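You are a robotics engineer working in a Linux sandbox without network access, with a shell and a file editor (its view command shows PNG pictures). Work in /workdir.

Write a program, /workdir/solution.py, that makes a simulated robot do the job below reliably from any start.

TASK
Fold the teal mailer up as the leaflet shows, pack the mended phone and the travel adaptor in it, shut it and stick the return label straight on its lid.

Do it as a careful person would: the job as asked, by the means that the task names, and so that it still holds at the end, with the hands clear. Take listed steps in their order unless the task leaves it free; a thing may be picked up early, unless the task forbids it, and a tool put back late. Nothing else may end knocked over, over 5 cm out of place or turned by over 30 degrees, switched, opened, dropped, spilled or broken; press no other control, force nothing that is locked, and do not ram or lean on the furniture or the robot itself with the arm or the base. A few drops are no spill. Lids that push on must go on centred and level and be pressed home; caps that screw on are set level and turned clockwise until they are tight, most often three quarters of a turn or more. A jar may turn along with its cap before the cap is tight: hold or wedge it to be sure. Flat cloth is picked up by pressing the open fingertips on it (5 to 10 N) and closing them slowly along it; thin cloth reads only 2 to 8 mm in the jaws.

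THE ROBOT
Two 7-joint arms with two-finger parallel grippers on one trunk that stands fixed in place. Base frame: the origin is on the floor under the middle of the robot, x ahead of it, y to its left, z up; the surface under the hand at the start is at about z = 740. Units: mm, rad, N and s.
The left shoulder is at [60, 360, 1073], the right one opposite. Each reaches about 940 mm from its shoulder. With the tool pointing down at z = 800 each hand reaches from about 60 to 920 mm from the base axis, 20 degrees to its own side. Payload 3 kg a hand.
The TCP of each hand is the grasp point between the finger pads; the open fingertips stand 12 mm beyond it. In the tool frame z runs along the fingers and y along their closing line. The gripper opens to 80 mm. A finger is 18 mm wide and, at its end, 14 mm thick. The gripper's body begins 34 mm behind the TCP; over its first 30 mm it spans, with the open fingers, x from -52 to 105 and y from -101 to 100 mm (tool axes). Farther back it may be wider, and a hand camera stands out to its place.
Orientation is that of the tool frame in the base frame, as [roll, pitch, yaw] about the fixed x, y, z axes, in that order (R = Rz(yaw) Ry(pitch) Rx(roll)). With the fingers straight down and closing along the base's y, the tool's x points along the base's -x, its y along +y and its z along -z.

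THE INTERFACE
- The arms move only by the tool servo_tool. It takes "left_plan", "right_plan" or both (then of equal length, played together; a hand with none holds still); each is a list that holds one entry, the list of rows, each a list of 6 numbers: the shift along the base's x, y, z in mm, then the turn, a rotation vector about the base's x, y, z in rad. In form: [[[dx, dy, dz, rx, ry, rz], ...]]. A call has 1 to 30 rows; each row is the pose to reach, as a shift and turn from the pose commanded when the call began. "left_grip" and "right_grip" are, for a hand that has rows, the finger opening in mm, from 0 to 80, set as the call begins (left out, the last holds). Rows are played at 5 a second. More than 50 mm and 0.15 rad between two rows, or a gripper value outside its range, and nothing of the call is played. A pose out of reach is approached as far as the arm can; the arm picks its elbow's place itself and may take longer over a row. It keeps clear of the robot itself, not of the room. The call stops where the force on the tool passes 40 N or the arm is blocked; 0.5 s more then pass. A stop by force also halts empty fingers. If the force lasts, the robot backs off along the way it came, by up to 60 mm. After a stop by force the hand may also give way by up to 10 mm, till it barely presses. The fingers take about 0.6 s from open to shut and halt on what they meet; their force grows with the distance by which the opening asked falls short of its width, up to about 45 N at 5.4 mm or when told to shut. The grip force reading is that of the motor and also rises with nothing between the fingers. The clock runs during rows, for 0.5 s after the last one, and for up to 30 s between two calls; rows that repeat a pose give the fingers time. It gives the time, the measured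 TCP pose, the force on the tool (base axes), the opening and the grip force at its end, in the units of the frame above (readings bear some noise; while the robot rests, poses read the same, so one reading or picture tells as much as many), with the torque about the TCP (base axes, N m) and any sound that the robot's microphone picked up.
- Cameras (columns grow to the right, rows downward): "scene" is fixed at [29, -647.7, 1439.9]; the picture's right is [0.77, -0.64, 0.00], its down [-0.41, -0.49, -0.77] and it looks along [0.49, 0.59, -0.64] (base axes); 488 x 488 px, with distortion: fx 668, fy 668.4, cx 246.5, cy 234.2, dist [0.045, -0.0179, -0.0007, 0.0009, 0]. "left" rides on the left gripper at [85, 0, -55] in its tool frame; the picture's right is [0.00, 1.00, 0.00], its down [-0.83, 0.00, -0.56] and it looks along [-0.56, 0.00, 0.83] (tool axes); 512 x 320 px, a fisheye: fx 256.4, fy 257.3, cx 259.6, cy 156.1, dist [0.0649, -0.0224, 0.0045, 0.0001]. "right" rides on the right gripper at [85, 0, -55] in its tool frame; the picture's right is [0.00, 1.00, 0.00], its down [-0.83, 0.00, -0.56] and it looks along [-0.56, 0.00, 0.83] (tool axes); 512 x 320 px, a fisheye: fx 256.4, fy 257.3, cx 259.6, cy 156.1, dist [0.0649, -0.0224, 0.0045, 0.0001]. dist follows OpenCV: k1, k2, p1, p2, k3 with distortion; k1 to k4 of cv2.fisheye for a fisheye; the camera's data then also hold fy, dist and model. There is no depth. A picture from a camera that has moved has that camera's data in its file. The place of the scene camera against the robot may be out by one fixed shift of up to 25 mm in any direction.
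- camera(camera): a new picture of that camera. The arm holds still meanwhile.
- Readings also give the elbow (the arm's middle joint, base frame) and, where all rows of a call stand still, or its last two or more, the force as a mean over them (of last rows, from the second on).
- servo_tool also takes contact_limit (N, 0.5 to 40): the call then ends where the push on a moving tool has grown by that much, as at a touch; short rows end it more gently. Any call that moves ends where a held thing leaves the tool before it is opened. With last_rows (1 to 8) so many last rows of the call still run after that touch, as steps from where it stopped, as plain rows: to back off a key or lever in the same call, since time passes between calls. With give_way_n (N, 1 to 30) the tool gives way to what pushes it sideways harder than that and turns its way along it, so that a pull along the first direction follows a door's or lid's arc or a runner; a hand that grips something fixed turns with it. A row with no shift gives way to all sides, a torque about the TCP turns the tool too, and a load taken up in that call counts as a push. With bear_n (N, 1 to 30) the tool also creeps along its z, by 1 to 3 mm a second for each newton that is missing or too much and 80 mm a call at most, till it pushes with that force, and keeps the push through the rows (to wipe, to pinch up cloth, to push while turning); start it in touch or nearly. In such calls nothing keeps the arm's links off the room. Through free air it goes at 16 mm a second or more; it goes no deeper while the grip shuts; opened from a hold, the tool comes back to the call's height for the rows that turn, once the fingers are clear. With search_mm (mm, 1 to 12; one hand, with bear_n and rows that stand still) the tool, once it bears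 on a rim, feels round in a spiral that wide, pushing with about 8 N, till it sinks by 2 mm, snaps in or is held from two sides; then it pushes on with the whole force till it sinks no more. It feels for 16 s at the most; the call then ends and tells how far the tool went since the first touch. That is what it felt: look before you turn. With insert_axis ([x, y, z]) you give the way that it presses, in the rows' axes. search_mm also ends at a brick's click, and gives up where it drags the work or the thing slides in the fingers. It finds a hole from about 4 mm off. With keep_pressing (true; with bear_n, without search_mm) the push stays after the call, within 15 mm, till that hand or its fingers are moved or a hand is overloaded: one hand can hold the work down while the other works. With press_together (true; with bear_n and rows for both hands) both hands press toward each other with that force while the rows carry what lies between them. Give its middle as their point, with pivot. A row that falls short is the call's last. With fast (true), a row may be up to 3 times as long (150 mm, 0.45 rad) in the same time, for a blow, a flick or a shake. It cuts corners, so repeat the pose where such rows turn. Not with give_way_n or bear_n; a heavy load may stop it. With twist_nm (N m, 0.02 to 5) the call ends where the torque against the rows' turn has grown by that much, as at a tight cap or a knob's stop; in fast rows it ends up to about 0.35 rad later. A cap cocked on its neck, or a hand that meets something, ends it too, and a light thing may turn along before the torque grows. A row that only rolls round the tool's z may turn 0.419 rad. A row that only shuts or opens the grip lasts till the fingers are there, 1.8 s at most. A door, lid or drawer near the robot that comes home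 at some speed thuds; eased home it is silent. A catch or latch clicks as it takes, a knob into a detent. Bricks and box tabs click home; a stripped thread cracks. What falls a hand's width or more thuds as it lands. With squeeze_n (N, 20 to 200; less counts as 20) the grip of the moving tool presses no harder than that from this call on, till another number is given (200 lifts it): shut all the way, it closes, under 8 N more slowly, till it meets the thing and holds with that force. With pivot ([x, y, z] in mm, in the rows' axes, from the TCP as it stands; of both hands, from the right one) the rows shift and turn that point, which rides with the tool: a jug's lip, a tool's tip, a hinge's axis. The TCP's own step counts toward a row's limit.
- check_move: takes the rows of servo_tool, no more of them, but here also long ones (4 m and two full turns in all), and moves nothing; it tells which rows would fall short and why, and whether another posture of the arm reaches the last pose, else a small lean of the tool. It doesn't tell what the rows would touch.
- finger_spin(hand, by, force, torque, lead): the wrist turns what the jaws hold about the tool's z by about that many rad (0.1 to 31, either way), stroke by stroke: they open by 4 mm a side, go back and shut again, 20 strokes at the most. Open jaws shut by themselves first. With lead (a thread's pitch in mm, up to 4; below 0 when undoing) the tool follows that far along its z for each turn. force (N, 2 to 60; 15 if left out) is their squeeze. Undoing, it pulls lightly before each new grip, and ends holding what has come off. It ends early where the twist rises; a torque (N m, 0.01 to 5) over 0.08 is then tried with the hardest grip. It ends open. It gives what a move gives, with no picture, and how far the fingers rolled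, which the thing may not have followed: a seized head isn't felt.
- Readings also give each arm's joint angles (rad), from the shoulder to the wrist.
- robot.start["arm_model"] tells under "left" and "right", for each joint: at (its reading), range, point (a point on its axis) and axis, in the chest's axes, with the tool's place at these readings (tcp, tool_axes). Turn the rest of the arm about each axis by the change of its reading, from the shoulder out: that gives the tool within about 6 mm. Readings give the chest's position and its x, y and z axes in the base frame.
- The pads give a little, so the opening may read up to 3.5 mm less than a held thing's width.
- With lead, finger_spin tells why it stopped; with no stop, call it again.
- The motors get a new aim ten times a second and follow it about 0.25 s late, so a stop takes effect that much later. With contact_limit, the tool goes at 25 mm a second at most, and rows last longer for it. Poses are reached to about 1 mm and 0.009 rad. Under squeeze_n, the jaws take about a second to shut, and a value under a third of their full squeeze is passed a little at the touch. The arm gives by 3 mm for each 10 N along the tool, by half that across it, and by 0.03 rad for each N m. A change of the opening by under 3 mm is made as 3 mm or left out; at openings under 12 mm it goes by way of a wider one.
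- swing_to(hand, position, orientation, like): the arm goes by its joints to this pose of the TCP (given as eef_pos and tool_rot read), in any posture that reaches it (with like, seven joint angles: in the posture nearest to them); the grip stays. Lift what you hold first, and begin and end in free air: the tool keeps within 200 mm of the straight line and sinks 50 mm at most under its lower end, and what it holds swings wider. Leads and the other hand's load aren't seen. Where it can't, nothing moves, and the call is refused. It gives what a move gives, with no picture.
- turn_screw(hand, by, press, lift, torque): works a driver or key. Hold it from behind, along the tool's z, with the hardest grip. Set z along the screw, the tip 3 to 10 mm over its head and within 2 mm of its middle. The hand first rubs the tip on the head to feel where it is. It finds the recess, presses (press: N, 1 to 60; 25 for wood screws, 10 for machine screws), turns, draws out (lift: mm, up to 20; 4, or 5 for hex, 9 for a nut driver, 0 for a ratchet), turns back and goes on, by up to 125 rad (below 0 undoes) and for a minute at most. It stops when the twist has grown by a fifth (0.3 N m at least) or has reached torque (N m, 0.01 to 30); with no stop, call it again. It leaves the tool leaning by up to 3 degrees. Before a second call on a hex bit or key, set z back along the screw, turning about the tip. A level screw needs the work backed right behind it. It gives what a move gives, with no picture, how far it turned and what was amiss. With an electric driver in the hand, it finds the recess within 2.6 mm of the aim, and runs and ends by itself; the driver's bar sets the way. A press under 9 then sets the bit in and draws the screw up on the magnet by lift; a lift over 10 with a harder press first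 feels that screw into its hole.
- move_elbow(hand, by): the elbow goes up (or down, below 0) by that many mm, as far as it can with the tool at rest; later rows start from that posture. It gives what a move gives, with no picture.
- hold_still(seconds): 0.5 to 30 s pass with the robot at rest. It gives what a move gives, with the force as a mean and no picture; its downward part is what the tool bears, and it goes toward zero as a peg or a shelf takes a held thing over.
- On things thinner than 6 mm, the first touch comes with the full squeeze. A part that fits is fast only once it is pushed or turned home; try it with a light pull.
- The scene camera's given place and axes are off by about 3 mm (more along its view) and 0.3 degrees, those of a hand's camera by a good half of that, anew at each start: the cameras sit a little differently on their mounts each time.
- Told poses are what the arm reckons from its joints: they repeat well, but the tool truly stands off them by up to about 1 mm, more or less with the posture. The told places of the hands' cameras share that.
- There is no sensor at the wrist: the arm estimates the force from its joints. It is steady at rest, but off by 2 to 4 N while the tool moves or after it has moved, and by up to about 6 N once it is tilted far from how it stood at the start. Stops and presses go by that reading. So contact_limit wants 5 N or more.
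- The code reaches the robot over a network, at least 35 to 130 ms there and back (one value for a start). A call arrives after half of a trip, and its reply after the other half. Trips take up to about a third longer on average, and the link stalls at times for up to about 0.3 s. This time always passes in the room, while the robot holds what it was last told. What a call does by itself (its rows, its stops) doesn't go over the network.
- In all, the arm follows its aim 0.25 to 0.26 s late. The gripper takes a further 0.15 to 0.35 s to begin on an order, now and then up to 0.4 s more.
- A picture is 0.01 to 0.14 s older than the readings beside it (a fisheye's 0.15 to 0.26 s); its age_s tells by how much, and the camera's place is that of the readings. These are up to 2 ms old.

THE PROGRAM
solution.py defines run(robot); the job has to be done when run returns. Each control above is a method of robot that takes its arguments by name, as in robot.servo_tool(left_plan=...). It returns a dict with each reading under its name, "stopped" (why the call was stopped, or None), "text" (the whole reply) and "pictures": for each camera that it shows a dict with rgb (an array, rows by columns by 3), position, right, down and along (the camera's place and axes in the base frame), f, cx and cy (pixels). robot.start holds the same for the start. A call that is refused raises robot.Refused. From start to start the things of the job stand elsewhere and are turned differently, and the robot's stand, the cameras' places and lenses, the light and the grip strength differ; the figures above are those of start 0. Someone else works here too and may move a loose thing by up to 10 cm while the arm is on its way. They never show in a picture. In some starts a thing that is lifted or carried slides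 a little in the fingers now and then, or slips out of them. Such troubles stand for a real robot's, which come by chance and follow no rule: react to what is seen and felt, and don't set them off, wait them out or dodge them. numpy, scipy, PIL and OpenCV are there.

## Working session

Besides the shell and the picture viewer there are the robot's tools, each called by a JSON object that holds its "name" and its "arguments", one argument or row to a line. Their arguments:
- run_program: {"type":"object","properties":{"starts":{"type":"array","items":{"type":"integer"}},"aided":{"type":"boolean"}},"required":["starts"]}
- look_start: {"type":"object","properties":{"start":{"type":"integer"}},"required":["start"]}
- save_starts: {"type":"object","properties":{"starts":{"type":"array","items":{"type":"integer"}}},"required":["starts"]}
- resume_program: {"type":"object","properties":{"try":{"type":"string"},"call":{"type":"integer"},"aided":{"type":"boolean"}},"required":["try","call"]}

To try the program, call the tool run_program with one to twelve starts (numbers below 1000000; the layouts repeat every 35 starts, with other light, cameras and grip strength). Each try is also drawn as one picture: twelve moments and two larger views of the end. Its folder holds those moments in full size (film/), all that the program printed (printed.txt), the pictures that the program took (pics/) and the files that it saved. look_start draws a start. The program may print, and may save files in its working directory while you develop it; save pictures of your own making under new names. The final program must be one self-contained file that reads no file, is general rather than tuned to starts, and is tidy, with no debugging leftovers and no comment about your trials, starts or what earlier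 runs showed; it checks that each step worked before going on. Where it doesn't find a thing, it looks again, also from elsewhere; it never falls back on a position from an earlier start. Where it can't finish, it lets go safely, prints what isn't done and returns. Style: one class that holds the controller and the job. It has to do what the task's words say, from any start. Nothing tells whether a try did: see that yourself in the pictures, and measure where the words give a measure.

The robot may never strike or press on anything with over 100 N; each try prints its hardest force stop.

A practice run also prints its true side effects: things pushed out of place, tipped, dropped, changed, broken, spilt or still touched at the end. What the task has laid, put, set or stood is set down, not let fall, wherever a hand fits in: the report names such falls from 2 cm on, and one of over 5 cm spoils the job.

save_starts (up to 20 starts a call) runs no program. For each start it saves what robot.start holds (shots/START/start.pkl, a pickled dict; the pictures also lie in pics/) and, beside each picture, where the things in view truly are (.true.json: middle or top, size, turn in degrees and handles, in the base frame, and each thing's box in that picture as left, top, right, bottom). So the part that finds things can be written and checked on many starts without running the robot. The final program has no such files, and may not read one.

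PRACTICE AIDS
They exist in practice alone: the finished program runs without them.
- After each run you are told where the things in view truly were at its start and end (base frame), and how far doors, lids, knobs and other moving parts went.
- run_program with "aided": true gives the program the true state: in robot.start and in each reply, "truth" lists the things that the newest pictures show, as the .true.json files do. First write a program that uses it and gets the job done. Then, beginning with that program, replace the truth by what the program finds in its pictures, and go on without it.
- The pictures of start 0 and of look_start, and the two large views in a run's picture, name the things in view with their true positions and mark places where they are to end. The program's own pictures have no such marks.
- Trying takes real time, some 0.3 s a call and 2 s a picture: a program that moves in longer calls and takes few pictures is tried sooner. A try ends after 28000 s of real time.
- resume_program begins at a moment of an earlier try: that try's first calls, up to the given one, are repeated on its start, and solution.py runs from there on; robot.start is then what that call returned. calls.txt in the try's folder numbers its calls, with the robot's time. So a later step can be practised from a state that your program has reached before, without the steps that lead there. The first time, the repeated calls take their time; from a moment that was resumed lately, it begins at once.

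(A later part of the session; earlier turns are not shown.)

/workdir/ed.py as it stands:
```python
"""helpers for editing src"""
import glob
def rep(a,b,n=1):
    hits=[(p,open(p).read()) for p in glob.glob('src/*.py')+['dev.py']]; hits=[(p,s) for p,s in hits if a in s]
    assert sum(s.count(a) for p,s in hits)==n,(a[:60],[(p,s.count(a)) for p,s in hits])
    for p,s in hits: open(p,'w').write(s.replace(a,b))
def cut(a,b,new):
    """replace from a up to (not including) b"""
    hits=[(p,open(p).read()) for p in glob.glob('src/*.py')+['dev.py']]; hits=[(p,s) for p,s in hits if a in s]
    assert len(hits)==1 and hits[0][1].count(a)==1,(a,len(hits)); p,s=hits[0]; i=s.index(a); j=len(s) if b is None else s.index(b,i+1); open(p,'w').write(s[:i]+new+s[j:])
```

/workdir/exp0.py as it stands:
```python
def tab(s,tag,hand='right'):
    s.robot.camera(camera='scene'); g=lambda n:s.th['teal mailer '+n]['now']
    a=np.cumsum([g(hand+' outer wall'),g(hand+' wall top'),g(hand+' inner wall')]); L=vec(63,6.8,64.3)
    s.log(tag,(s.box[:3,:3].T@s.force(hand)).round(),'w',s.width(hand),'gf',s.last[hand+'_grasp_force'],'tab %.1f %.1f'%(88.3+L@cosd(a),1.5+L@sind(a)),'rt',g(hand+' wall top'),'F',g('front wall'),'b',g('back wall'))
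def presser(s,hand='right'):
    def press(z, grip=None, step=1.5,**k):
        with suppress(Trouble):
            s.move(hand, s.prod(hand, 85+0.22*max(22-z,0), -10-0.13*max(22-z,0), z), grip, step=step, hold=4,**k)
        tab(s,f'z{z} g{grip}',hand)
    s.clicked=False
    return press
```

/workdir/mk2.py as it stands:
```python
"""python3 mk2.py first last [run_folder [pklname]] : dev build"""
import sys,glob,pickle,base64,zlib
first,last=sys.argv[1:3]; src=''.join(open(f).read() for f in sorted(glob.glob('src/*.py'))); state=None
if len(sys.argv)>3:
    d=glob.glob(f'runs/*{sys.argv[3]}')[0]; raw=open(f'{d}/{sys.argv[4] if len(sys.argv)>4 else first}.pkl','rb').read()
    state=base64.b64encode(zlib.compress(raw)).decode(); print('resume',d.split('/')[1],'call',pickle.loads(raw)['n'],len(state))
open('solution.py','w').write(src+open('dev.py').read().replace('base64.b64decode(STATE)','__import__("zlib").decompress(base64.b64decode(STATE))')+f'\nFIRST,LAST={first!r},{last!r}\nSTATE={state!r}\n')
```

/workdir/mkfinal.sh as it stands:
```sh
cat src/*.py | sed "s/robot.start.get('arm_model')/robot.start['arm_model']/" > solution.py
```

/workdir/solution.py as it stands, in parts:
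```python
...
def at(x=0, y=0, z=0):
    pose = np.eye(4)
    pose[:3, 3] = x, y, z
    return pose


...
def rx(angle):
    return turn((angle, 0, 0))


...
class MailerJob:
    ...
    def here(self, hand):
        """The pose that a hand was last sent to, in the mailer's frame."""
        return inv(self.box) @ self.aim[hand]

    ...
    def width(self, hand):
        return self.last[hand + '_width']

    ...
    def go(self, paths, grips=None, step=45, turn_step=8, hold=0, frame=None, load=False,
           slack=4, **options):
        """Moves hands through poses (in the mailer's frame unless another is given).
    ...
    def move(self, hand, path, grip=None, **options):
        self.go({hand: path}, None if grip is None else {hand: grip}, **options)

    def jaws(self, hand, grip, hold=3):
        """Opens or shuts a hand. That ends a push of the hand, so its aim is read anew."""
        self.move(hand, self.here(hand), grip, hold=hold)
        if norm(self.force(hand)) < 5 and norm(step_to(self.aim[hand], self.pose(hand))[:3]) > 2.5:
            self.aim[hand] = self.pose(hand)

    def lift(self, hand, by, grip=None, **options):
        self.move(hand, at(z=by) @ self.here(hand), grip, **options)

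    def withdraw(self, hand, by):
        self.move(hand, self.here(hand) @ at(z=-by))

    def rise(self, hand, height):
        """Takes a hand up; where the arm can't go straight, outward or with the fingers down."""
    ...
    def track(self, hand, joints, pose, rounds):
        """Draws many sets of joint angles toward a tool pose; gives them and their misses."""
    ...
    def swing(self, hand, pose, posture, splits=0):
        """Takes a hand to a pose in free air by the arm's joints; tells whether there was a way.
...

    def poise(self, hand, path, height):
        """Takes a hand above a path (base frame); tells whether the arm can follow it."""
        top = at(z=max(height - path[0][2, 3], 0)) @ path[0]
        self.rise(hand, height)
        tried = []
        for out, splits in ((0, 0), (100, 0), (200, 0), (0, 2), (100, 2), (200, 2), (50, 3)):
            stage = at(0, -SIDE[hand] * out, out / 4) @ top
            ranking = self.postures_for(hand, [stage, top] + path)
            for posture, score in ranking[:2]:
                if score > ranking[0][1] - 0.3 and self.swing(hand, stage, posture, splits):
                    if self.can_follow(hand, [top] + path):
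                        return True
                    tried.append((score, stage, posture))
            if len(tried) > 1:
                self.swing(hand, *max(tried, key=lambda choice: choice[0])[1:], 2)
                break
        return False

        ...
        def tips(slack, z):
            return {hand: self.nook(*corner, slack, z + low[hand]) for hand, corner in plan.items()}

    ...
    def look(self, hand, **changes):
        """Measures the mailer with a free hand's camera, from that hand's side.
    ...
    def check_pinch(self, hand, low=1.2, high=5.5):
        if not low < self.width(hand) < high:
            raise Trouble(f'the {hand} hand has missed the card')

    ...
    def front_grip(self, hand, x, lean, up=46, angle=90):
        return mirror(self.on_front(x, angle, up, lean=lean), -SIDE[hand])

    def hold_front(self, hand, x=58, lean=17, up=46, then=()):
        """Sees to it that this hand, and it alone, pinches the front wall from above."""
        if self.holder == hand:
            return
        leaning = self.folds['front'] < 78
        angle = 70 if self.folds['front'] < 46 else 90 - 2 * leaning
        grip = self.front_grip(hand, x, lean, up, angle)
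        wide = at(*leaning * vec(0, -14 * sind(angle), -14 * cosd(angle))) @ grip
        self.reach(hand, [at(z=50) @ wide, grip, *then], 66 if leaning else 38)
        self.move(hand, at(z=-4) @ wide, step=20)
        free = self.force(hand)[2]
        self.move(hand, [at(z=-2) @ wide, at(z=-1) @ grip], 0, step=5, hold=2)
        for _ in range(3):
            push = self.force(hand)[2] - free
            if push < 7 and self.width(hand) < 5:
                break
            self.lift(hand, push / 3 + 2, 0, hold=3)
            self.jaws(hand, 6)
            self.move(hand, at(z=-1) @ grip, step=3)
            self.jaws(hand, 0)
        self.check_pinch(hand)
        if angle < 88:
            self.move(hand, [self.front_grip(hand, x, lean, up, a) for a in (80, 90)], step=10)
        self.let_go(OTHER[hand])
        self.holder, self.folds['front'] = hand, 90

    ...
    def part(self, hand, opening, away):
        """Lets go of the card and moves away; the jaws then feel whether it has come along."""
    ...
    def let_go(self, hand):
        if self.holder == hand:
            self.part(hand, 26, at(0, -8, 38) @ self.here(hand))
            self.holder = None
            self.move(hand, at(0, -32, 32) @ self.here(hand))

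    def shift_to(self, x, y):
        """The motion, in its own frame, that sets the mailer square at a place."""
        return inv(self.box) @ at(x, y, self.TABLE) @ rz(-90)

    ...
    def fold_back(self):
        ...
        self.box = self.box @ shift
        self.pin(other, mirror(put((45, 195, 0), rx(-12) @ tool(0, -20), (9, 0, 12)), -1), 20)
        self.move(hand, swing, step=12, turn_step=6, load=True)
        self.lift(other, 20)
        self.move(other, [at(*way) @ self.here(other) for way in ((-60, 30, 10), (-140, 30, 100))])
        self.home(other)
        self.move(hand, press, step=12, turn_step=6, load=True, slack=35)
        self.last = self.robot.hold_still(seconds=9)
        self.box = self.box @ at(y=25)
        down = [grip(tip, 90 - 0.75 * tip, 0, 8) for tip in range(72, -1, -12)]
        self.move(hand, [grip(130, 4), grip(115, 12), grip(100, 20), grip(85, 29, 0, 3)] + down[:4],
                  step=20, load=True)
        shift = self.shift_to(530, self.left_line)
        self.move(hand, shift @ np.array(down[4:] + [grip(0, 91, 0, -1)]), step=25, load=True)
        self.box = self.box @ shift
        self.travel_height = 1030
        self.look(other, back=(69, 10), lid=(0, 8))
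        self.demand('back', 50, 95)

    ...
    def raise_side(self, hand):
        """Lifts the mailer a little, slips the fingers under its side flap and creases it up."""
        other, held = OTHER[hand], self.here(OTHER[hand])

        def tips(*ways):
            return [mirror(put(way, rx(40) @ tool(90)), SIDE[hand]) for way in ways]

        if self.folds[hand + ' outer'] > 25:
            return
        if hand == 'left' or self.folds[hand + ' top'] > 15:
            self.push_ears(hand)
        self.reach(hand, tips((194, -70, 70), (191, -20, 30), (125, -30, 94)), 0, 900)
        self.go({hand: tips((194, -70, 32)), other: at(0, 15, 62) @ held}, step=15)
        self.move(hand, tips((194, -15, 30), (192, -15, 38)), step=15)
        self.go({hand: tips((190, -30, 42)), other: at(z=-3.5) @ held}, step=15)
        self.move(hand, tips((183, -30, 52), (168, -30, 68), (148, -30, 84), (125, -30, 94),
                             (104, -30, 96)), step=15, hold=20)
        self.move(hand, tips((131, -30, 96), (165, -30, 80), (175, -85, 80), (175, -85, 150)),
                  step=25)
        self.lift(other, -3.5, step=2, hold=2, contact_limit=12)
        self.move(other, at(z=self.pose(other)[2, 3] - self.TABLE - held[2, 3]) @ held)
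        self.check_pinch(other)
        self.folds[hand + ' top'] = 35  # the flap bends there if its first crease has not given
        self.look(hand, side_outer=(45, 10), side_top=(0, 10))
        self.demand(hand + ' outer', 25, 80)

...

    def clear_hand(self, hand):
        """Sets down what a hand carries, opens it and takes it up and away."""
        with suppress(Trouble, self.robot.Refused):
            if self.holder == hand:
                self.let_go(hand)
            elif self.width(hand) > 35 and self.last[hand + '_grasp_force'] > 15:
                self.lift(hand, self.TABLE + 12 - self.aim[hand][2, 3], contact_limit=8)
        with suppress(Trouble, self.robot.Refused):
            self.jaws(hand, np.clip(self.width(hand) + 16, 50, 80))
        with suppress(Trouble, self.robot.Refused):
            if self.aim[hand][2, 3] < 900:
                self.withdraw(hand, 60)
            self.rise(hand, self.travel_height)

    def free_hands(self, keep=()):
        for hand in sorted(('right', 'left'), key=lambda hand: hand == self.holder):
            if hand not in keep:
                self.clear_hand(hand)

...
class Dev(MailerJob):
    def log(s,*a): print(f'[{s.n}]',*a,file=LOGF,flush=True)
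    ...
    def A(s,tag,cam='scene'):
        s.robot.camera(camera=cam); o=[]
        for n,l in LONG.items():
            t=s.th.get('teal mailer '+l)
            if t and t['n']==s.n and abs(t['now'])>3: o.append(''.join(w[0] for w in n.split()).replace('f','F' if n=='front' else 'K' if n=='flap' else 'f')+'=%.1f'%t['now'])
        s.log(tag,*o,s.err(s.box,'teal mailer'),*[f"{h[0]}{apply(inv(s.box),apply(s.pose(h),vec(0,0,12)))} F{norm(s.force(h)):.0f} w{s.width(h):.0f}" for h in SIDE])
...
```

```bash
cd /workdir && cat > /tmp/e.py <<'E'
exec(open('ed.py').read())
rep('''    def poise(self, hand, path, height):''','''    def bend_elbow(self, hand, pose):
        """Takes a hand to a near pose by the joints, if its elbow has gone through straight."""
        joints = np.array([self.last[hand + '_joint angles']])
        if joints[0, 3] < 0.5:
            joints[0, 3] = 1
            self.swing(hand, pose, self.track(hand, joints, pose, 30)[0][0])

    def poise(self, hand, path, height):''')
rep('''        self.box = self.box @ at(y=25)
''','''        self.box = self.box @ at(y=25)
        self.bend_elbow(hand, self.box @ grip(130, 4))
''')
rep('''        self.move(hand, [at(z=-2) @ wide, at(z=-1) @ grip], 0, step=5, hold=2)
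''','''        with suppress(Trouble):  # shutting fingers reach farther and may press on the wall
            self.move(hand, [at(z=-2) @ wide, at(z=-1) @ grip], 0, step=5, hold=2)
''')
rep('''            if push < 7 and self.width(hand) < 5:
''','''            if push < 7 and self.width(hand) < 5 and not self.last['stopped']:
''')
rep('''        self.go({hand: tips((190, -30, 42)), other''','''        self.check_pinch(other)
        self.go({hand: tips((190, -30, 42)), other''')
cut('''    def clear_hand(self, hand):''','''    def free_hands''','''    def clear_hand(self, hand):
        """Sets down what a hand carries, opens it and takes it up and away."""
        gripping = self.last[hand + '_grasp_force'] > 15
        with suppress(Trouble, self.robot.Refused):
            if self.holder == hand:
                self.let_go(hand)
            elif gripping and 1.2 < self.width(hand) < 14:
                self.part(hand, 28, self.here(hand) @ at(z=-45))
            elif gripping and self.width(hand) > 35:
                self.lift(hand, self.TABLE + 12 - self.aim[hand][2, 3], contact_limit=8)
        with suppress(Trouble, self.robot.Refused):
            self.jaws(hand, np.clip(self.width(hand) + 16, 50, 80))
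        with suppress(Trouble, self.robot.Refused):
            if self.aim[hand][2, 3] < 900:
                self.withdraw(hand, 60)
            self.rise(hand, self.travel_height)

''')
E
python3 /tmp/e.py; cat > exp.py <<'E'
def experiment(s):
    self=s; hand,other='right','left'
    def grip(tip, angle, y=0, z=-2):
        return (at(0, y + 51.5, z + 1.5) @ rx(-tip) @ at(0, -51.5, -1.5) @ self.front_grip(hand, 64, 20, angle=angle))
    s.box=s.box@s.shift_to(430,s.left_line); s.holder='right'; s.folds['front']=90
    self.box = self.box @ at(y=25)
    s.log(s.last['right_joint angles'])
    self.bend_elbow(hand, self.box @ grip(130, 4)); s.log(s.last['right_joint angles'],s.last['clock']); s.A('bent')
    down = [grip(tip, 90 - 0.75 * tip, 0, 8) for tip in range(72, -1, -12)]
    self.move(hand, [grip(130, 4), grip(115, 12), grip(100, 20), grip(85, 29, 0, 3)] + down[:4], step=20, load=True)
    shift = self.shift_to(530, self.left_line)
    self.move(hand, shift @ np.array(down[4:] + [grip(0, 91, 0, -1)]), step=25, load=True)
    self.box = self.box @ shift
    self.travel_height = 1030
    self.look(other, back=(69, 10), lid=(0, 8))
E
python3 mk2.py experiment experiment 158_start4219 fold_back && cat exp0.py exp.py >> solution.py
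```

```text
resume 158_start4219 call 160 200012
```

{"name": "resume_program", "arguments": {
  "try": "158_start4219",
  "call": 189,
  "aided": true
}}

```text
start 4219: the program ran to its end; ended at 275 s after 10 calls; force stops 0; side effects: ret box front is still touched; picture: runs/159_start4219/film.png
truly, at the start (base frame, mm): teal mailer middle [651.0, 151.0, 741.0], turned 110.0 degrees; mended phone middle [659.0, 521.0, 748.0], turned 90.0 degrees; teal mailer inside top [647.0, 150.0, 743.0], turned 110.0 degrees; travel adaptor middle [448.0, 335.0, 751.0], turned -11.0 degrees; return label middle [540.0, -216.0, 815.0], turned -70.0 degrees; teal mailer right inner wall middle [588.0, 329.0, 741.0], turned to -0.0 degrees (shut 90.0, open 0.0); teal mailer right back ear middle [538.0, 225.0, 741.0], turned to 0.0 degrees (shut 90.0, open 0.0); teal mailer right lid wing middle [462.0, 191.0, 741.0], turned to 0.0 degrees (shut 90.0, open 0.0); teal mailer left lid wing middle [529.0, 2.0, 741.0], turned to 0.0 degrees (shut 90.0, open 0.0); teal mailer left back ear middle [610.0, 23.0, 741.0], turned to 0.0 degrees (shut 90.0, open 0.0); teal mailer right wall top middle [599.0, 297.0, 741.0], turned to -0.0 degrees (shut 90.0, open 0.0); label feeder middle [588.0, -198.0, 777.0], turned -70.0 degrees; teal mailer right outer wall middle [611.0, 265.0, 741.0], turned to -0.0 degrees (shut 90.0, open 0.0); teal mailer left wall top middle [703.0, 5.0, 741.0], turned to -0.0 degrees (shut 90.0, open 0.0); teal mailer left outer wall middle [691.0, 38.0, 741.0], turned to -0.0 degrees (shut 90.0, open 0.0); teal mailer left inner wall middle [714.0, -27.0, 741.0], turned to -0.0 degrees (shut 90.0, open 0.0)
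truly, at the end (base frame, mm): teal mailer middle [532.0, 133.0, 742.0], turned -90.0 degrees; mended phone middle [618.0, 543.0, 748.0], turned 90.0 degrees; teal mailer inside top [536.0, 133.0, 743.0], turned -90.0 degrees; travel adaptor middle [497.0, 540.0, 751.0], turned 90.0 degrees; return label middle [540.0, -216.0, 815.0], turned -70.0 degrees; teal mailer right front ear middle [480.0, 26.0, 772.0], turned to 0.0 degrees (shut 90.0, open 0.0); teal mailer front wall middle [481.0, 133.0, 773.0], turned to 90.4 degrees (shut 90.0, open 0.0); teal mailer right outer wall middle [531.0, 13.0, 742.0], turned to 0.1 degrees (shut 90.0, open 0.0); teal mailer right wall top middle [531.0, -22.0, 742.0], turned to -0.1 degrees (shut 90.0, open 0.0); teal mailer right back ear middle [594.0, 25.0, 769.0], turned to 0.5 degrees (shut 90.0, open 0.0); teal mailer back wall middle [596.0, 132.0, 771.0], turned to 67.7 degrees (shut 90.0, open 0.0); teal mailer right inner wall middle [531.0, -56.0, 742.0], turned to -0.1 degrees (shut 90.0, open 0.0); teal mailer left lid wing middle [627.0, 232.0, 846.0], turned to 1.3 degrees (shut 90.0, open 0.0); teal mailer right lid wing middle [625.0, 32.0, 846.0], turned to 0.5 degrees (shut 90.0, open 0.0); teal mailer lid middle [626.0, 132.0, 846.0], turned to 0.3 degrees (shut 90.0, open 0.0); teal mailer tuck flap middle [656.0, 132.0, 918.0], turned to 0.1 degrees (shut 90.0, open 0.0)
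truly, parts that move: teal mailer right inner wall turns from 90 (shut) to 0 (open) degrees: -0 at the start, -0.1 to -0 on the way, -0.1 at the end; teal mailer right back ear turns from 90 (shut) to 0 (open) degrees: 0 at the start, 0 to 1.3 on the way, 0.5 at the end; teal mailer right lid wing turns from 90 (shut) to 0 (open) degrees: 0 at the start, 0 to 0.5 on the way, 0.5 at the end; teal mailer left lid wing turns from 90 (shut) to 0 (open) degrees: 0 at the start, 0 to 2.9 on the way, 1.3 at the end; teal mailer left back ear turns from 90 (shut) to 0 (open) degrees: 0 at the start, 0 to 5.3 on the way, 1.3 at the end; teal mailer right wall top turns from 90 (shut) to 0 (open) degrees: -0 at the start, -0.1 to -0 on the way, -0.1 at the end; teal mailer right outer wall turns from 90 (shut) to 0 (open) degrees: -0 at the start, -1.8 to 0.6 on the way, 0.1 at the end; teal mailer left wall top turns from 90 (shut) to 0 (open) degrees: -0 at the start, -0 to -0 on the way, 0 at the end
The mailer is folded, packed, shut and labelled.
```

```bash
cd /workdir && cut -c1-260 runs/159_start4219/log.txt | head -20
```

```text
[160] [0.295, 1.463, 0.602, 0.452, 0.145, 1.824, -0.859]
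[161] [0.148, 1.166, 0.614, 1.03, 0.138, 1.508, -0.911] 264.6
[162] bent F=3.5 b=130.8 (-3.5 -83.0 -1.0) l[-232.7   85.3  227.4] F1 w0 r[ 60.4 141.7 104. ] F2 w3
[170] measure True 0.92 [0.44, 0.92, 0.44] (-0.1 -2.0 0.0) -> (-0.8 0.2 -0.3) back=68/68 lid=-2/0
```

```bash
cd /workdir && cat > /tmp/e.py <<'E'
exec(open('ed.py').read())
rep('''"""Takes a hand to a near pose by the joints, if its elbow has gone through straight."""''','''"""Takes a stretched arm to a near pose by its joints, so that it bends the right way."""''')
rep("if joints[0, 3] < 0.5:","if joints[0, 3] < 0.7:")
rep('''other: at(0, 15, 62) @ held}, step=15)
''','''other: at(0, 15, 62) @ held}, step=15)
        self.check_pinch(other)
''')
E
python3 /tmp/e.py; sh mkfinal.sh; awk 'length>100' solution.py; python3 -c "import solution"; cp solution.py final_v2.py; wc -l solution.py
```

```text
1956 solution.py
```

{"name": "run_program", "arguments": {
  "starts": [7006,7007,7011,7013,7015,7016,7020,7022,7025,7026,7033,7008]
}}

```text
start 7006: the program ran to its end; ended at 1218 s after 795 calls; force stops 1, the hardest at 40 N; side effects: none; picture: runs/160_start7006/film.png
truly, at the start (base frame, mm): teal mailer middle [597.0, -81.0, 741.0], turned 152.0 degrees; mended phone middle [626.0, 383.0, 748.0], turned 11.0 degrees; teal mailer inside top [595.0, -84.0, 743.0], turned 152.0 degrees; travel adaptor middle [593.0, 245.0, 751.0], turned 172.0 degrees; return label middle [670.0, -384.0, 815.0], turned -75.0 degrees; teal mailer lid middle [519.0, -225.0, 741.0], turned to -0.0 degrees (shut 90.0, open 0.0); teal mailer back wall middle [557.0, -154.0, 741.0], turned to -0.0 degrees (shut 90.0, open 0.0); teal mailer right lid wing middle [431.0, -177.0, 741.0],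 turned to 0.0 degrees (shut 90.0, open 0.0); teal mailer right back ear middle [464.0, -101.0, 741.0], turned to 0.0 degrees (shut 90.0, open 0.0); teal mailer tuck flap middle [482.0, -293.0, 741.0], turned to -0.0 degrees (shut 90.0, open 0.0); teal mailer left lid wing middle [607.0, -273.0, 741.0], turned to 0.0 degrees (shut 90.0, open 0.0); teal mailer left back ear middle [653.0, -204.0, 741.0], turned to 0.0 degrees (shut 90.0, open 0.0); teal mailer right outer wall middle [492.0, -23.0, 741.0], turned to -0.0 degrees (shut 90.0, open 0.0); teal mailer left outer wall middle [702.0, -138.0, 741.0], turned to -0.0 degrees (shut 90.0, open 0.0); teal mailer right wall top middle [461.0, -7.0, 741.0], turned to -0.0 degrees (shut 90.0, open 0.0); teal mailer front wall middle [636.0, -8.0, 741.0], turned to 0.0 degrees (shut 90.0, open 0.0)
truly, at the end (base frame, mm): teal mailer middle [529.0, 76.0, 741.0], turned -91.0 degrees; return label middle [527.0, 57.0, 804.0], turned -92.0 degrees; teal mailer left wall top middle [532.0, 161.0, 805.0], turned to 90.3 degrees (shut 90.0, open 0.0); teal mailer left outer wall middle [532.0, 165.0, 773.0], turned to 89.6 degrees (shut 90.0, open 0.0); teal mailer left lid wing middle [533.0, 153.0, 779.0], turned to 90.0 degrees (shut 90.0, open 0.0); teal mailer left inner wall middle [531.0, 158.0, 774.0], turned to 89.1 degrees (shut 90.0, open 0.0); teal mailer left front ear middle [502.0, 162.0, 772.0], turned to 89.4 degrees (shut 90.0, open 0.0); label feeder middle [719.0, -371.0, 777.0], turned -75.0 degrees; teal mailer right wall top middle [527.0, -9.0, 805.0], turned to 89.9 degrees (shut 90.0, open 0.0); teal mailer lid middle [530.0, 76.0, 802.0], turned to 91.5 degrees (shut 90.0, open 0.0); teal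 mailer right outer wall middle [527.0, -12.0, 773.0], turned to 89.6 degrees (shut 90.0, open 0.0); teal mailer right inner wall middle [527.0, -5.0, 774.0], turned to 89.4 degrees (shut 90.0, open 0.0); teal mailer right lid wing middle [529.0, 0.0, 779.0], turned to 91.6 degrees (shut 90.0, open 0.0); teal mailer back wall middle [580.0, 75.0, 773.0], turned to 91.2 degrees (shut 90.0, open 0.0); teal mailer front wall middle [477.0, 78.0, 773.0], turned to 89.2 degrees (shut 90.0, open 0.0); teal mailer tuck flap middle [480.0, 77.0, 772.0], turned to 88.1 degrees (shut 90.0, open 0.0)
truly, parts that move: teal mailer lid turns from 90 (shut) to 0 (open) degrees: -0 at the start, -65.9 to 91.5 on the way, 91.5 at the end; teal mailer back wall turns from 90 (shut) to 0 (open) degrees: -0 at the start, -2.3 to 137.8 on the way, 91.2 at the end; teal mailer right lid wing turns from 90 (shut) to 0 (open) degrees: 0 at the start, -14.2 to 172 on the way, 91.6 at the end; teal mailer right back ear turns from 90 (shut) to 0 (open) degrees: 0 at the start, -1.2 to 141.7 on the way, 89.5 at the end; teal mailer tuck flap turns from 90 (shut) to 0 (open) degrees: -0 at the start, -0.8 to 120.3 on the way, 88.1 at the end; teal mailer left lid wing turns from 90 (shut) to 0 (open) degrees: 0 at the start, -14 to 172 on the way, 90 at the end; teal mailer left back ear turns from 90 (shut) to 0 (open) degrees: 0 at the start, 0 to 143.6 on the way, 89.5 at the end; teal mailer right outer wall turns from 90 (shut) to 0 (open) degrees: -0 at the start, -1.7 to 90.4 on the way, 89.6 at the end
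The mailer is folded, packed, shut and labelled.

start 7007: the program ran to its end; ended at 1212 s after 798 calls; force stops 0; side effects: none; picture: runs/160_start7007/film.png
truly, at the start (base frame, mm): teal mailer middle [679.0, 139.0, 741.0], turned 77.0 degrees; mended phone middle [676.0, 495.0, 748.0], turned 45.0 degrees; teal mailer inside top [675.0, 140.0, 743.0], turned 77.0 degrees; travel adaptor middle [489.0, 369.0, 751.0], turned 130.0 degrees; return label middle [573.0, -215.0, 815.0], turned -112.0 degrees; teal mailer left lid wing middle [496.0, 79.0, 741.0], turned to 0.0 degrees (shut 90.0, open 0.0); teal mailer left back ear middle [575.0, 53.0, 741.0], turned to 0.0 degrees (shut 90.0, open 0.0); teal mailer left inner wall middle [636.0, -45.0, 741.0], turned to -0.0 degrees (shut 90.0, open 0.0); teal mailer right lid wing middle [541.0, 274.0, 741.0], turned to 0.0 degrees (shut 90.0, open 0.0); teal mailer left wall top middle [644.0, -12.0, 741.0], turned to -0.0 degrees (shut 90.0, open 0.0); teal mailer tuck flap middle [443.0, 194.0, 741.0], turned to -0.0 degrees (shut 90.0, open 0.0); teal mailer left outer wall middle [651.0, 22.0, 741.0], turned to -0.0 degrees (shut 90.0, open 0.0); label feeder middle [621.0, -234.0, 777.0], turned -112.0 degrees; teal mailer lid middle [519.0, 176.0, 741.0], turned to -0.0 degrees (shut 90.0, open 0.0); teal mailer right back ear middle [624.0, 262.0, 741.0], turned to 0.0 degrees (shut 90.0, open 0.0); teal mailer back wall middle [598.0, 158.0, 741.0], turned to -0.0 degrees (shut 90.0, open 0.0)
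truly, at the end (base frame, mm): teal mailer middle [531.0, 105.0, 741.0], turned -91.0 degrees; return label middle [528.0, 88.0, 804.0], turned -90.0 degrees; label feeder middle [621.0, -234.0, 777.0], turned -112.0 degrees; teal mailer left wall top middle [532.0, 190.0, 805.0], turned to 88.8 degrees (shut 90.0, open 0.0); teal mailer left outer wall middle [532.0, 193.0, 773.0], turned to 89.6 degrees (shut 90.0, open 0.0); teal mailer left lid wing middle [534.0, 181.0, 779.0], turned to 90.9 degrees (shut 90.0, open 0.0); teal mailer left inner wall middle [532.0, 186.0, 774.0], turned to 90.5 degrees (shut 90.0, open 0.0); teal mailer lid middle [532.0, 105.0, 802.0], turned to 91.5 degrees (shut 90.0, open 0.0); teal mailer right wall top middle [531.0, 19.0, 805.0], turned to 89.8 degrees (shut 90.0, open 0.0); teal mailer back wall middle [582.0, 104.0, 773.0], turned to 91.2 degrees (shut 90.0, open 0.0); teal mailer tuck flap middle [482.0, 105.0, 772.0], turned to 88.1 degrees (shut 90.0, open 0.0); teal mailer front wall middle [479.0, 105.0, 773.0], turned to 89.2 degrees (shut 90.0, open 0.0); teal mailer right outer wall middle [531.0, 16.0, 773.0], turned to 89.6 degrees (shut 90.0, open 0.0); laptop disk middle [568.0, -525.0, 797.0], turned 0.0 degrees; teal mailer right inner wall middle [531.0, 23.0, 774.0], turned to 89.6 degrees (shut 90.0, open 0.0); teal mailer right lid wing middle [532.0, 28.0, 779.0], turned to 90.2 degrees (shut 90.0, open 0.0)
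truly, parts that move: teal mailer left lid wing turns from 90 (shut) to 0 (open) degrees: 0 at the start, -13.1 to 172 on the way, 90.9 at the end; teal mailer left back ear turns from 90 (shut) to 0 (open) degrees: 0 at the start, -0.4 to 145.9 on the way, 89.5 at the end; teal mailer left inner wall turns from 90 (shut) to 0 (open) degrees: -0 at the start, -0 to 109.1 on the way, 90.5 at the end; teal mailer right lid wing turns from 90 (shut) to 0 (open) degrees: 0 at the start, -14.1 to 172 on the way, 90.2 at the end; teal mailer left wall top turns from 90 (shut) to 0 (open) degrees: -0 at the start, -0 to 99.5 on the way, 88.8 at the end; teal mailer tuck flap turns from 90 (shut) to 0 (open) degrees: -0 at the start, -0 to 124.2 on the way, 88.1 at the end; teal mailer left outer wall turns from 90 (shut) to 0 (open) degrees: -0 at the start, -0 to 90.4 on the way, 89.6 at the end; teal mailer lid turns from 90 (shut) to 0 (open) degrees: -0 at the start, -66 to 91.5 on the way, 91.5 at the end
The mailer is folded, packed, shut and labelled.

start 7011: the program ran to its end; ended at 1182 s after 767 calls; force stops 1, the hardest at 55 N; side effects: none; picture: runs/160_start7011/film.png
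truly, at the start (base frame, mm): teal mailer middle [615.0, 148.0, 741.0], turned -124.0 degrees; mended phone middle [818.0, 464.0, 748.0], turned -37.0 degrees; teal mailer inside top [618.0, 146.0, 743.0], turned -124.0 degrees; travel adaptor middle [566.0, 396.0, 751.0], turned 128.0 degrees; return label middle [524.0, -244.0, 815.0], turned -108.0 degrees; teal mailer right inner wall middle [510.0, -9.0, 741.0], turned to -0.0 degrees (shut 90.0, open 0.0); teal mailer right wall top middle [529.0, 19.0, 741.0], turned to -0.0 degrees (shut 90.0, open 0.0); teal mailer right outer wall middle [548.0, 48.0, 741.0], turned to -0.0 degrees (shut 90.0, open 0.0); teal mailer right back ear middle [623.0, 14.0, 741.0], turned to 0.0 degrees (shut 90.0, open 0.0); teal mailer right lid wing middle [696.0, -26.0, 741.0], turned to 0.0 degrees (shut 90.0, open 0.0); teal mailer right front ear middle [487.0, 104.0, 741.0], turned to -0.0 degrees (shut 90.0, open 0.0); teal mailer back wall middle [684.0, 102.0, 741.0], turned to -0.0 degrees (shut 90.0, open 0.0); label feeder middle [573.0, -260.0, 777.0], turned -108.0 degrees; teal mailer left front ear middle [606.0, 283.0, 741.0], turned to -0.0 degrees (shut 90.0, open 0.0); teal mailer lid middle [752.0, 57.0, 741.0], turned to -0.0 degrees (shut 90.0, open 0.0); teal mailer front wall middle [546.0, 194.0, 741.0], turned to 0.0 degrees (shut 90.0, open 0.0)
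truly, at the end (base frame, mm): teal mailer middle [529.0, 73.0, 741.0], turned -92.0 degrees; return label middle [529.0, 54.0, 804.0], turned -92.0 degrees; label feeder middle [572.0, -260.0, 777.0], turned -108.0 degrees; teal mailer left wall top middle [531.0, 158.0, 805.0], turned to 90.1 degrees (shut 90.0, open 0.0); teal mailer left outer wall middle [532.0, 161.0, 773.0], turned to 89.6 degrees (shut 90.0, open 0.0); teal mailer left lid wing middle [533.0, 149.0, 779.0], turned to 90.2 degrees (shut 90.0, open 0.0); teal mailer left inner wall middle [531.0, 154.0, 774.0], turned to 89.2 degrees (shut 90.0, open 0.0); teal mailer left front ear middle [502.0, 158.0, 772.0], turned to 89.4 degrees (shut 90.0, open 0.0); laptop disk middle [618.0, -475.0, 797.0], turned 0.0 degrees; teal mailer right wall top middle [527.0, -13.0, 805.0], turned to 90.0 degrees (shut 90.0, open 0.0); teal mailer lid middle [529.0, 73.0, 802.0], turned to 91.5 degrees (shut 90.0, open 0.0); teal mailer right outer wall middle [527.0, -16.0, 773.0], turned to 89.6 degrees (shut 90.0, open 0.0); drive stand middle [618.0, -475.0, 754.0], turned 0.0 degrees; teal mailer right inner wall middle [527.0, -9.0, 774.0], turned to 89.4 degrees (shut 90.0, open 0.0); teal mailer right lid wing middle [529.0, -4.0, 779.0], turned to 91.2 degrees (shut 90.0, open 0.0); teal mailer back wall middle [580.0, 71.0, 773.0], turned to 91.2 degrees (shut 90.0, open 0.0)
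truly, parts that move: teal mailer right inner wall turns from 90 (shut) to 0 (open) degrees: -0 at the start, -0.4 to 110.2 on the way, 89.4 at the end; teal mailer right wall top turns from 90 (shut) to 0 (open) degrees: -0 at the start, -0.2 to 98.9 on the way, 90 at the end; teal mailer right outer wall turns from 90 (shut) to 0 (open) degrees: -0 at the start, -1.5 to 90.4 on the way, 89.6 at the end; teal mailer right back ear turns from 90 (shut) to 0 (open) degrees: 0 at the start, -1 to 146.1 on the way, 89.5 at the end; teal mailer right lid wing turns from 90 (shut) to 0 (open) degrees: 0 at the start, -13.6 to 172 on the way, 91.2 at the end; teal mailer right front ear turns from 90 (shut) to 0 (open) degrees: -0 at the start, -0.5 to 135.3 on the way, 89.4 at the end; teal mailer back wall turns from 90 (shut) to 0 (open) degrees: -0 at the start, -1 to 137.4 on the way, 91.2 at the end; teal mailer left front ear turns from 90 (shut) to 0 (open) degrees: -0 at the start, -0.1 to 145.4 on the way, 89.4 at the end
The mailer is folded, packed, shut and labelled.

start 7013: the program ran to its end; ended at 1175 s after 727 calls; force stops 1, the hardest at 54 N; side effects: none; picture: runs/160_start7013/film.png
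truly, at the start (base frame, mm): teal mailer middle [490.0, 217.0, 741.0], turned -48.0 degrees; mended phone middle [644.0, 503.0, 748.0], turned 94.0 degrees; teal mailer inside top [493.0, 220.0, 743.0], turned -48.0 degrees; travel adaptor middle [464.0, 521.0, 751.0], turned -69.0 degrees; return label middle [440.0, -259.0, 815.0], turned -101.0 degrees; teal mailer right inner wall middle [616.0, 77.0, 741.0], turned to -0.0 degrees (shut 90.0, open 0.0); teal mailer right wall top middle [593.0, 102.0, 741.0], turned to -0.0 degrees (shut 90.0, open 0.0); teal mailer right outer wall middle [570.0, 128.0, 741.0], turned to -0.0 degrees (shut 90.0, open 0.0); teal mailer right front ear middle [501.0, 83.0, 741.0], turned to -0.0 degrees (shut 90.0, open 0.0); teal mailer left inner wall middle [363.0, 357.0, 741.0], turned to -0.0 degrees (shut 90.0, open 0.0); teal mailer right back ear middle [622.0, 192.0, 741.0], turned to 0.0 degrees (shut 90.0, open 0.0); teal mailer left wall top middle [386.0, 332.0, 741.0], turned to -0.0 degrees (shut 90.0, open 0.0); teal mailer left outer wall middle [409.0, 306.0, 741.0], turned to -0.0 degrees (shut 90.0, open 0.0); teal mailer left back ear middle [478.0, 352.0, 741.0], turned to 0.0 degrees (shut 90.0, open 0.0); mailer leaflet middle [929.0, 103.0, 873.0], turned -90.0 degrees; teal mailer right lid wing middle [679.0, 253.0, 741.0], turned to 0.0 degrees (shut 90.0, open 0.0)
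truly, at the end (base frame, mm): teal mailer middle [534.0, 71.0, 741.0], turned -92.0 degrees; return label middle [533.0, 51.0, 804.0], turned -92.0 degrees; label feeder middle [490.0, -269.0, 777.0], turned -101.0 degrees; teal mailer left wall top middle [537.0, 157.0, 805.0], turned to 89.7 degrees (shut 90.0, open 0.0); teal mailer left outer wall middle [537.0, 160.0, 773.0], turned to 89.6 degrees (shut 90.0, open 0.0); teal mailer left lid wing middle [538.0, 147.0, 779.0], turned to 92.6 degrees (shut 90.0, open 0.0); teal mailer left inner wall middle [536.0, 153.0, 774.0], turned to 89.6 degrees (shut 90.0, open 0.0); laptop disk middle [518.0, -475.0, 797.0], turned 0.0 degrees; teal mailer right wall top middle [532.0, -14.0, 805.0], turned to 89.9 degrees (shut 90.0, open 0.0); drive stand middle [518.0, -475.0, 754.0], turned 0.0 degrees; teal mailer lid middle [534.0, 71.0, 802.0], turned to 91.5 degrees (shut 90.0, open 0.0); teal mailer right outer wall middle [532.0, -17.0, 773.0], turned to 89.6 degrees (shut 90.0, open 0.0); teal mailer right inner wall middle [532.0, -10.0, 774.0], turned to 89.5 degrees (shut 90.0, open 0.0); teal mailer right lid wing middle [533.0, -6.0, 779.0], turned to 90.1 degrees (shut 90.0, open 0.0); teal mailer front wall middle [482.0, 73.0, 773.0], turned to 89.2 degrees (shut 90.0, open 0.0); teal mailer tuck flap middle [485.0, 73.0, 772.0], turned to 88.1 degrees (shut 90.0, open 0.0)
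truly, parts that move: teal mailer right inner wall turns from 90 (shut) to 0 (open) degrees: -0 at the start, -0.1 to 110.1 on the way, 89.5 at the end; teal mailer right wall top turns from 90 (shut) to 0 (open) degrees: -0 at the start, -0.1 to 98.9 on the way, 89.9 at the end; teal mailer right outer wall turns from 90 (shut) to 0 (open) degrees: -0 at the start, -1.7 to 90.4 on the way, 89.6 at the end; teal mailer right front ear turns from 90 (shut) to 0 (open) degrees: -0 at the start, -0.6 to 134.5 on the way, 89.4 at the end; teal mailer left inner wall turns from 90 (shut) to 0 (open) degrees: -0 at the start, -0 to 110.4 on the way, 89.6 at the end; teal mailer right back ear turns from 90 (shut) to 0 (open) degrees: 0 at the start, -0.6 to 146.2 on the way, 89.5 at the end; teal mailer left wall top turns from 90 (shut) to 0 (open) degrees: -0 at the start, -0 to 99.5 on the way, 89.7 at the end; teal mailer left outer wall turns from 90 (shut) to 0 (open) degrees: -0 at the start, -0 to 90.4 on the way, 89.6 at the end
The mailer is folded, packed, shut and labelled.

start 7015: the program ran to its end; ended at 1172 s after 762 calls; force stops 1, the hardest at 51 N; side effects: none; picture: runs/160_start7015/film.png
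truly, at the start (base frame, mm): teal mailer middle [582.0, 77.0, 741.0], turned -92.0 degrees; mended phone middle [656.0, 471.0, 748.0], turned -128.0 degrees; teal mailer inside top [586.0, 77.0, 743.0], turned -92.0 degrees; travel adaptor middle [673.0, 359.0, 751.0], turned -14.0 degrees; return label middle [552.0, -273.0, 815.0], turned -57.0 degrees; teal mailer left inner wall middle [588.0, 266.0, 741.0], turned to -0.0 degrees (shut 90.0, open 0.0); teal mailer left wall top middle [587.0, 232.0, 741.0], turned to -0.0 degrees (shut 90.0, open 0.0); teal mailer left front ear middle [504.0, 187.0, 741.0], turned to -0.0 degrees (shut 90.0, open 0.0); teal mailer left outer wall middle [586.0, 197.0, 741.0], turned to -0.0 degrees (shut 90.0, open 0.0); teal mailer right front ear middle [497.0, -28.0, 741.0], turned to -0.0 degrees (shut 90.0, open 0.0); teal mailer left back ear middle [667.0, 182.0, 741.0], turned to 0.0 degrees (shut 90.0, open 0.0); teal mailer front wall middle [500.0, 80.0, 741.0], turned to 0.0 degrees (shut 90.0, open 0.0); teal mailer right wall top middle [577.0, -78.0, 741.0], turned to -0.0 degrees (shut 90.0, open 0.0); teal mailer right outer wall middle [579.0, -43.0, 741.0], turned to -0.0 degrees (shut 90.0, open 0.0); teal mailer right inner wall middle [576.0, -112.0, 741.0], turned to -0.0 degrees (shut 90.0, open 0.0); label feeder middle [595.0, -245.0, 777.0], turned -57.0 degrees
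truly, at the end (base frame, mm): teal mailer middle [522.0, 89.0, 741.0], turned -93.0 degrees; return label middle [521.0, 69.0, 804.0], turned -93.0 degrees; label feeder middle [594.0, -245.0, 777.0], turned -57.0 degrees; teal mailer left wall top middle [526.0, 174.0, 805.0], turned to 89.2 degrees (shut 90.0, open 0.0); teal mailer left outer wall middle [527.0, 178.0, 773.0], turned to 89.6 degrees (shut 90.0, open 0.0); teal mailer left lid wing middle [528.0, 165.0, 779.0], turned to 92.2 degrees (shut 90.0, open 0.0); teal mailer left inner wall middle [526.0, 170.0, 774.0], turned to 90.1 degrees (shut 90.0, open 0.0); teal mailer lid middle [522.0, 89.0, 802.0], turned to 91.5 degrees (shut 90.0, open 0.0); teal mailer right wall top middle [518.0, 4.0, 805.0], turned to 89.6 degrees (shut 90.0, open 0.0); laptop disk middle [568.0, -525.0, 797.0], turned 0.0 degrees; teal mailer right outer wall middle [517.0, 1.0, 773.0], turned to 89.6 degrees (shut 90.0, open 0.0); teal mailer back wall middle [573.0, 86.0, 773.0], turned to 91.2 degrees (shut 90.0, open 0.0); teal mailer front wall middle [470.0, 92.0, 773.0], turned to 89.2 degrees (shut 90.0, open 0.0); teal mailer tuck flap middle [473.0, 92.0, 772.0], turned to 88.1 degrees (shut 90.0, open 0.0); teal mailer right inner wall middle [518.0, 8.0, 774.0], turned to 89.8 degrees (shut 90.0, open 0.0); teal mailer right lid wing middle [519.0, 12.0, 779.0], turned to 89.7 degrees (shut 90.0, open 0.0)
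truly, parts that move: teal mailer left inner wall turns from 90 (shut) to 0 (open) degrees: -0 at the start, -0 to 110.6 on the way, 90.1 at the end; teal mailer left wall top turns from 90 (shut) to 0 (open) degrees: -0 at the start, -0 to 99.4 on the way, 89.2 at the end; teal mailer left front ear turns from 90 (shut) to 0 (open) degrees: -0 at the start, -1.9 to 145.1 on the way, 89.4 at the end; teal mailer left outer wall turns from 90 (shut) to 0 (open) degrees: -0 at the start, -0 to 90.4 on the way, 89.6 at the end; teal mailer right front ear turns from 90 (shut) to 0 (open) degrees: -0 at the start, -0.2 to 137 on the way, 89.4 at the end; teal mailer left back ear turns from 90 (shut) to 0 (open) degrees: 0 at the start, 0 to 143.6 on the way, 89.5 at the end; teal mailer front wall turns from 90 (shut) to 0 (open) degrees: 0 at the start, -1.1 to 124.7 on the way, 89.2 at the end; teal mailer right wall top turns from 90 (shut) to 0 (open) degrees: -0 at the start, -0.2 to 90 on the way, 89.6 at the end
The mailer is folded, packed, shut and labelled.

start 7016: the program ran to its end; ended at 775 s after 476 calls; force stops 1, the hardest at 43 N; side effects: none; picture: runs/160_start7016/film.png
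truly, at the start (base frame, mm): teal mailer middle [552.0, 136.0, 741.0], turned -78.0 degrees; mended phone middle [670.0, 473.0, 748.0], turned 72.0 degrees; teal mailer inside top [556.0, 137.0, 743.0], turned -78.0 degrees; travel adaptor middle [674.0, 359.0, 751.0], turned -48.0 degrees; return label middle [719.0, -178.0, 815.0], turned -65.0 degrees; teal mailer right back ear middle [654.0, 47.0, 741.0], turned to 0.0 degrees (shut 90.0, open 0.0); label feeder middle [765.0, -156.0, 777.0], turned -65.0 degrees; teal mailer right inner wall middle [590.0, -49.0, 741.0], turned to -0.0 degrees (shut 90.0, open 0.0); teal mailer right wall top middle [584.0, -16.0, 741.0], turned to -0.0 degrees (shut 90.0, open 0.0); teal mailer right lid wing middle [733.0, 72.0, 741.0], turned to 0.0 degrees (shut 90.0, open 0.0); teal mailer right outer wall middle [576.0, 19.0, 741.0], turned to -0.0 degrees (shut 90.0, open 0.0); teal mailer back wall middle [633.0, 153.0, 741.0], turned to -0.0 degrees (shut 90.0, open 0.0); teal mailer lid middle [713.0, 170.0, 741.0], turned to -0.0 degrees (shut 90.0, open 0.0); teal mailer right front ear middle [494.0, 14.0, 741.0], turned to -0.0 degrees (shut 90.0, open 0.0); teal mailer tuck flap middle [789.0, 186.0, 741.0], turned to -0.0 degrees (shut 90.0, open 0.0); teal mailer left front ear middle [450.0, 225.0, 741.0], turned to -0.0 degrees (shut 90.0, open 0.0)
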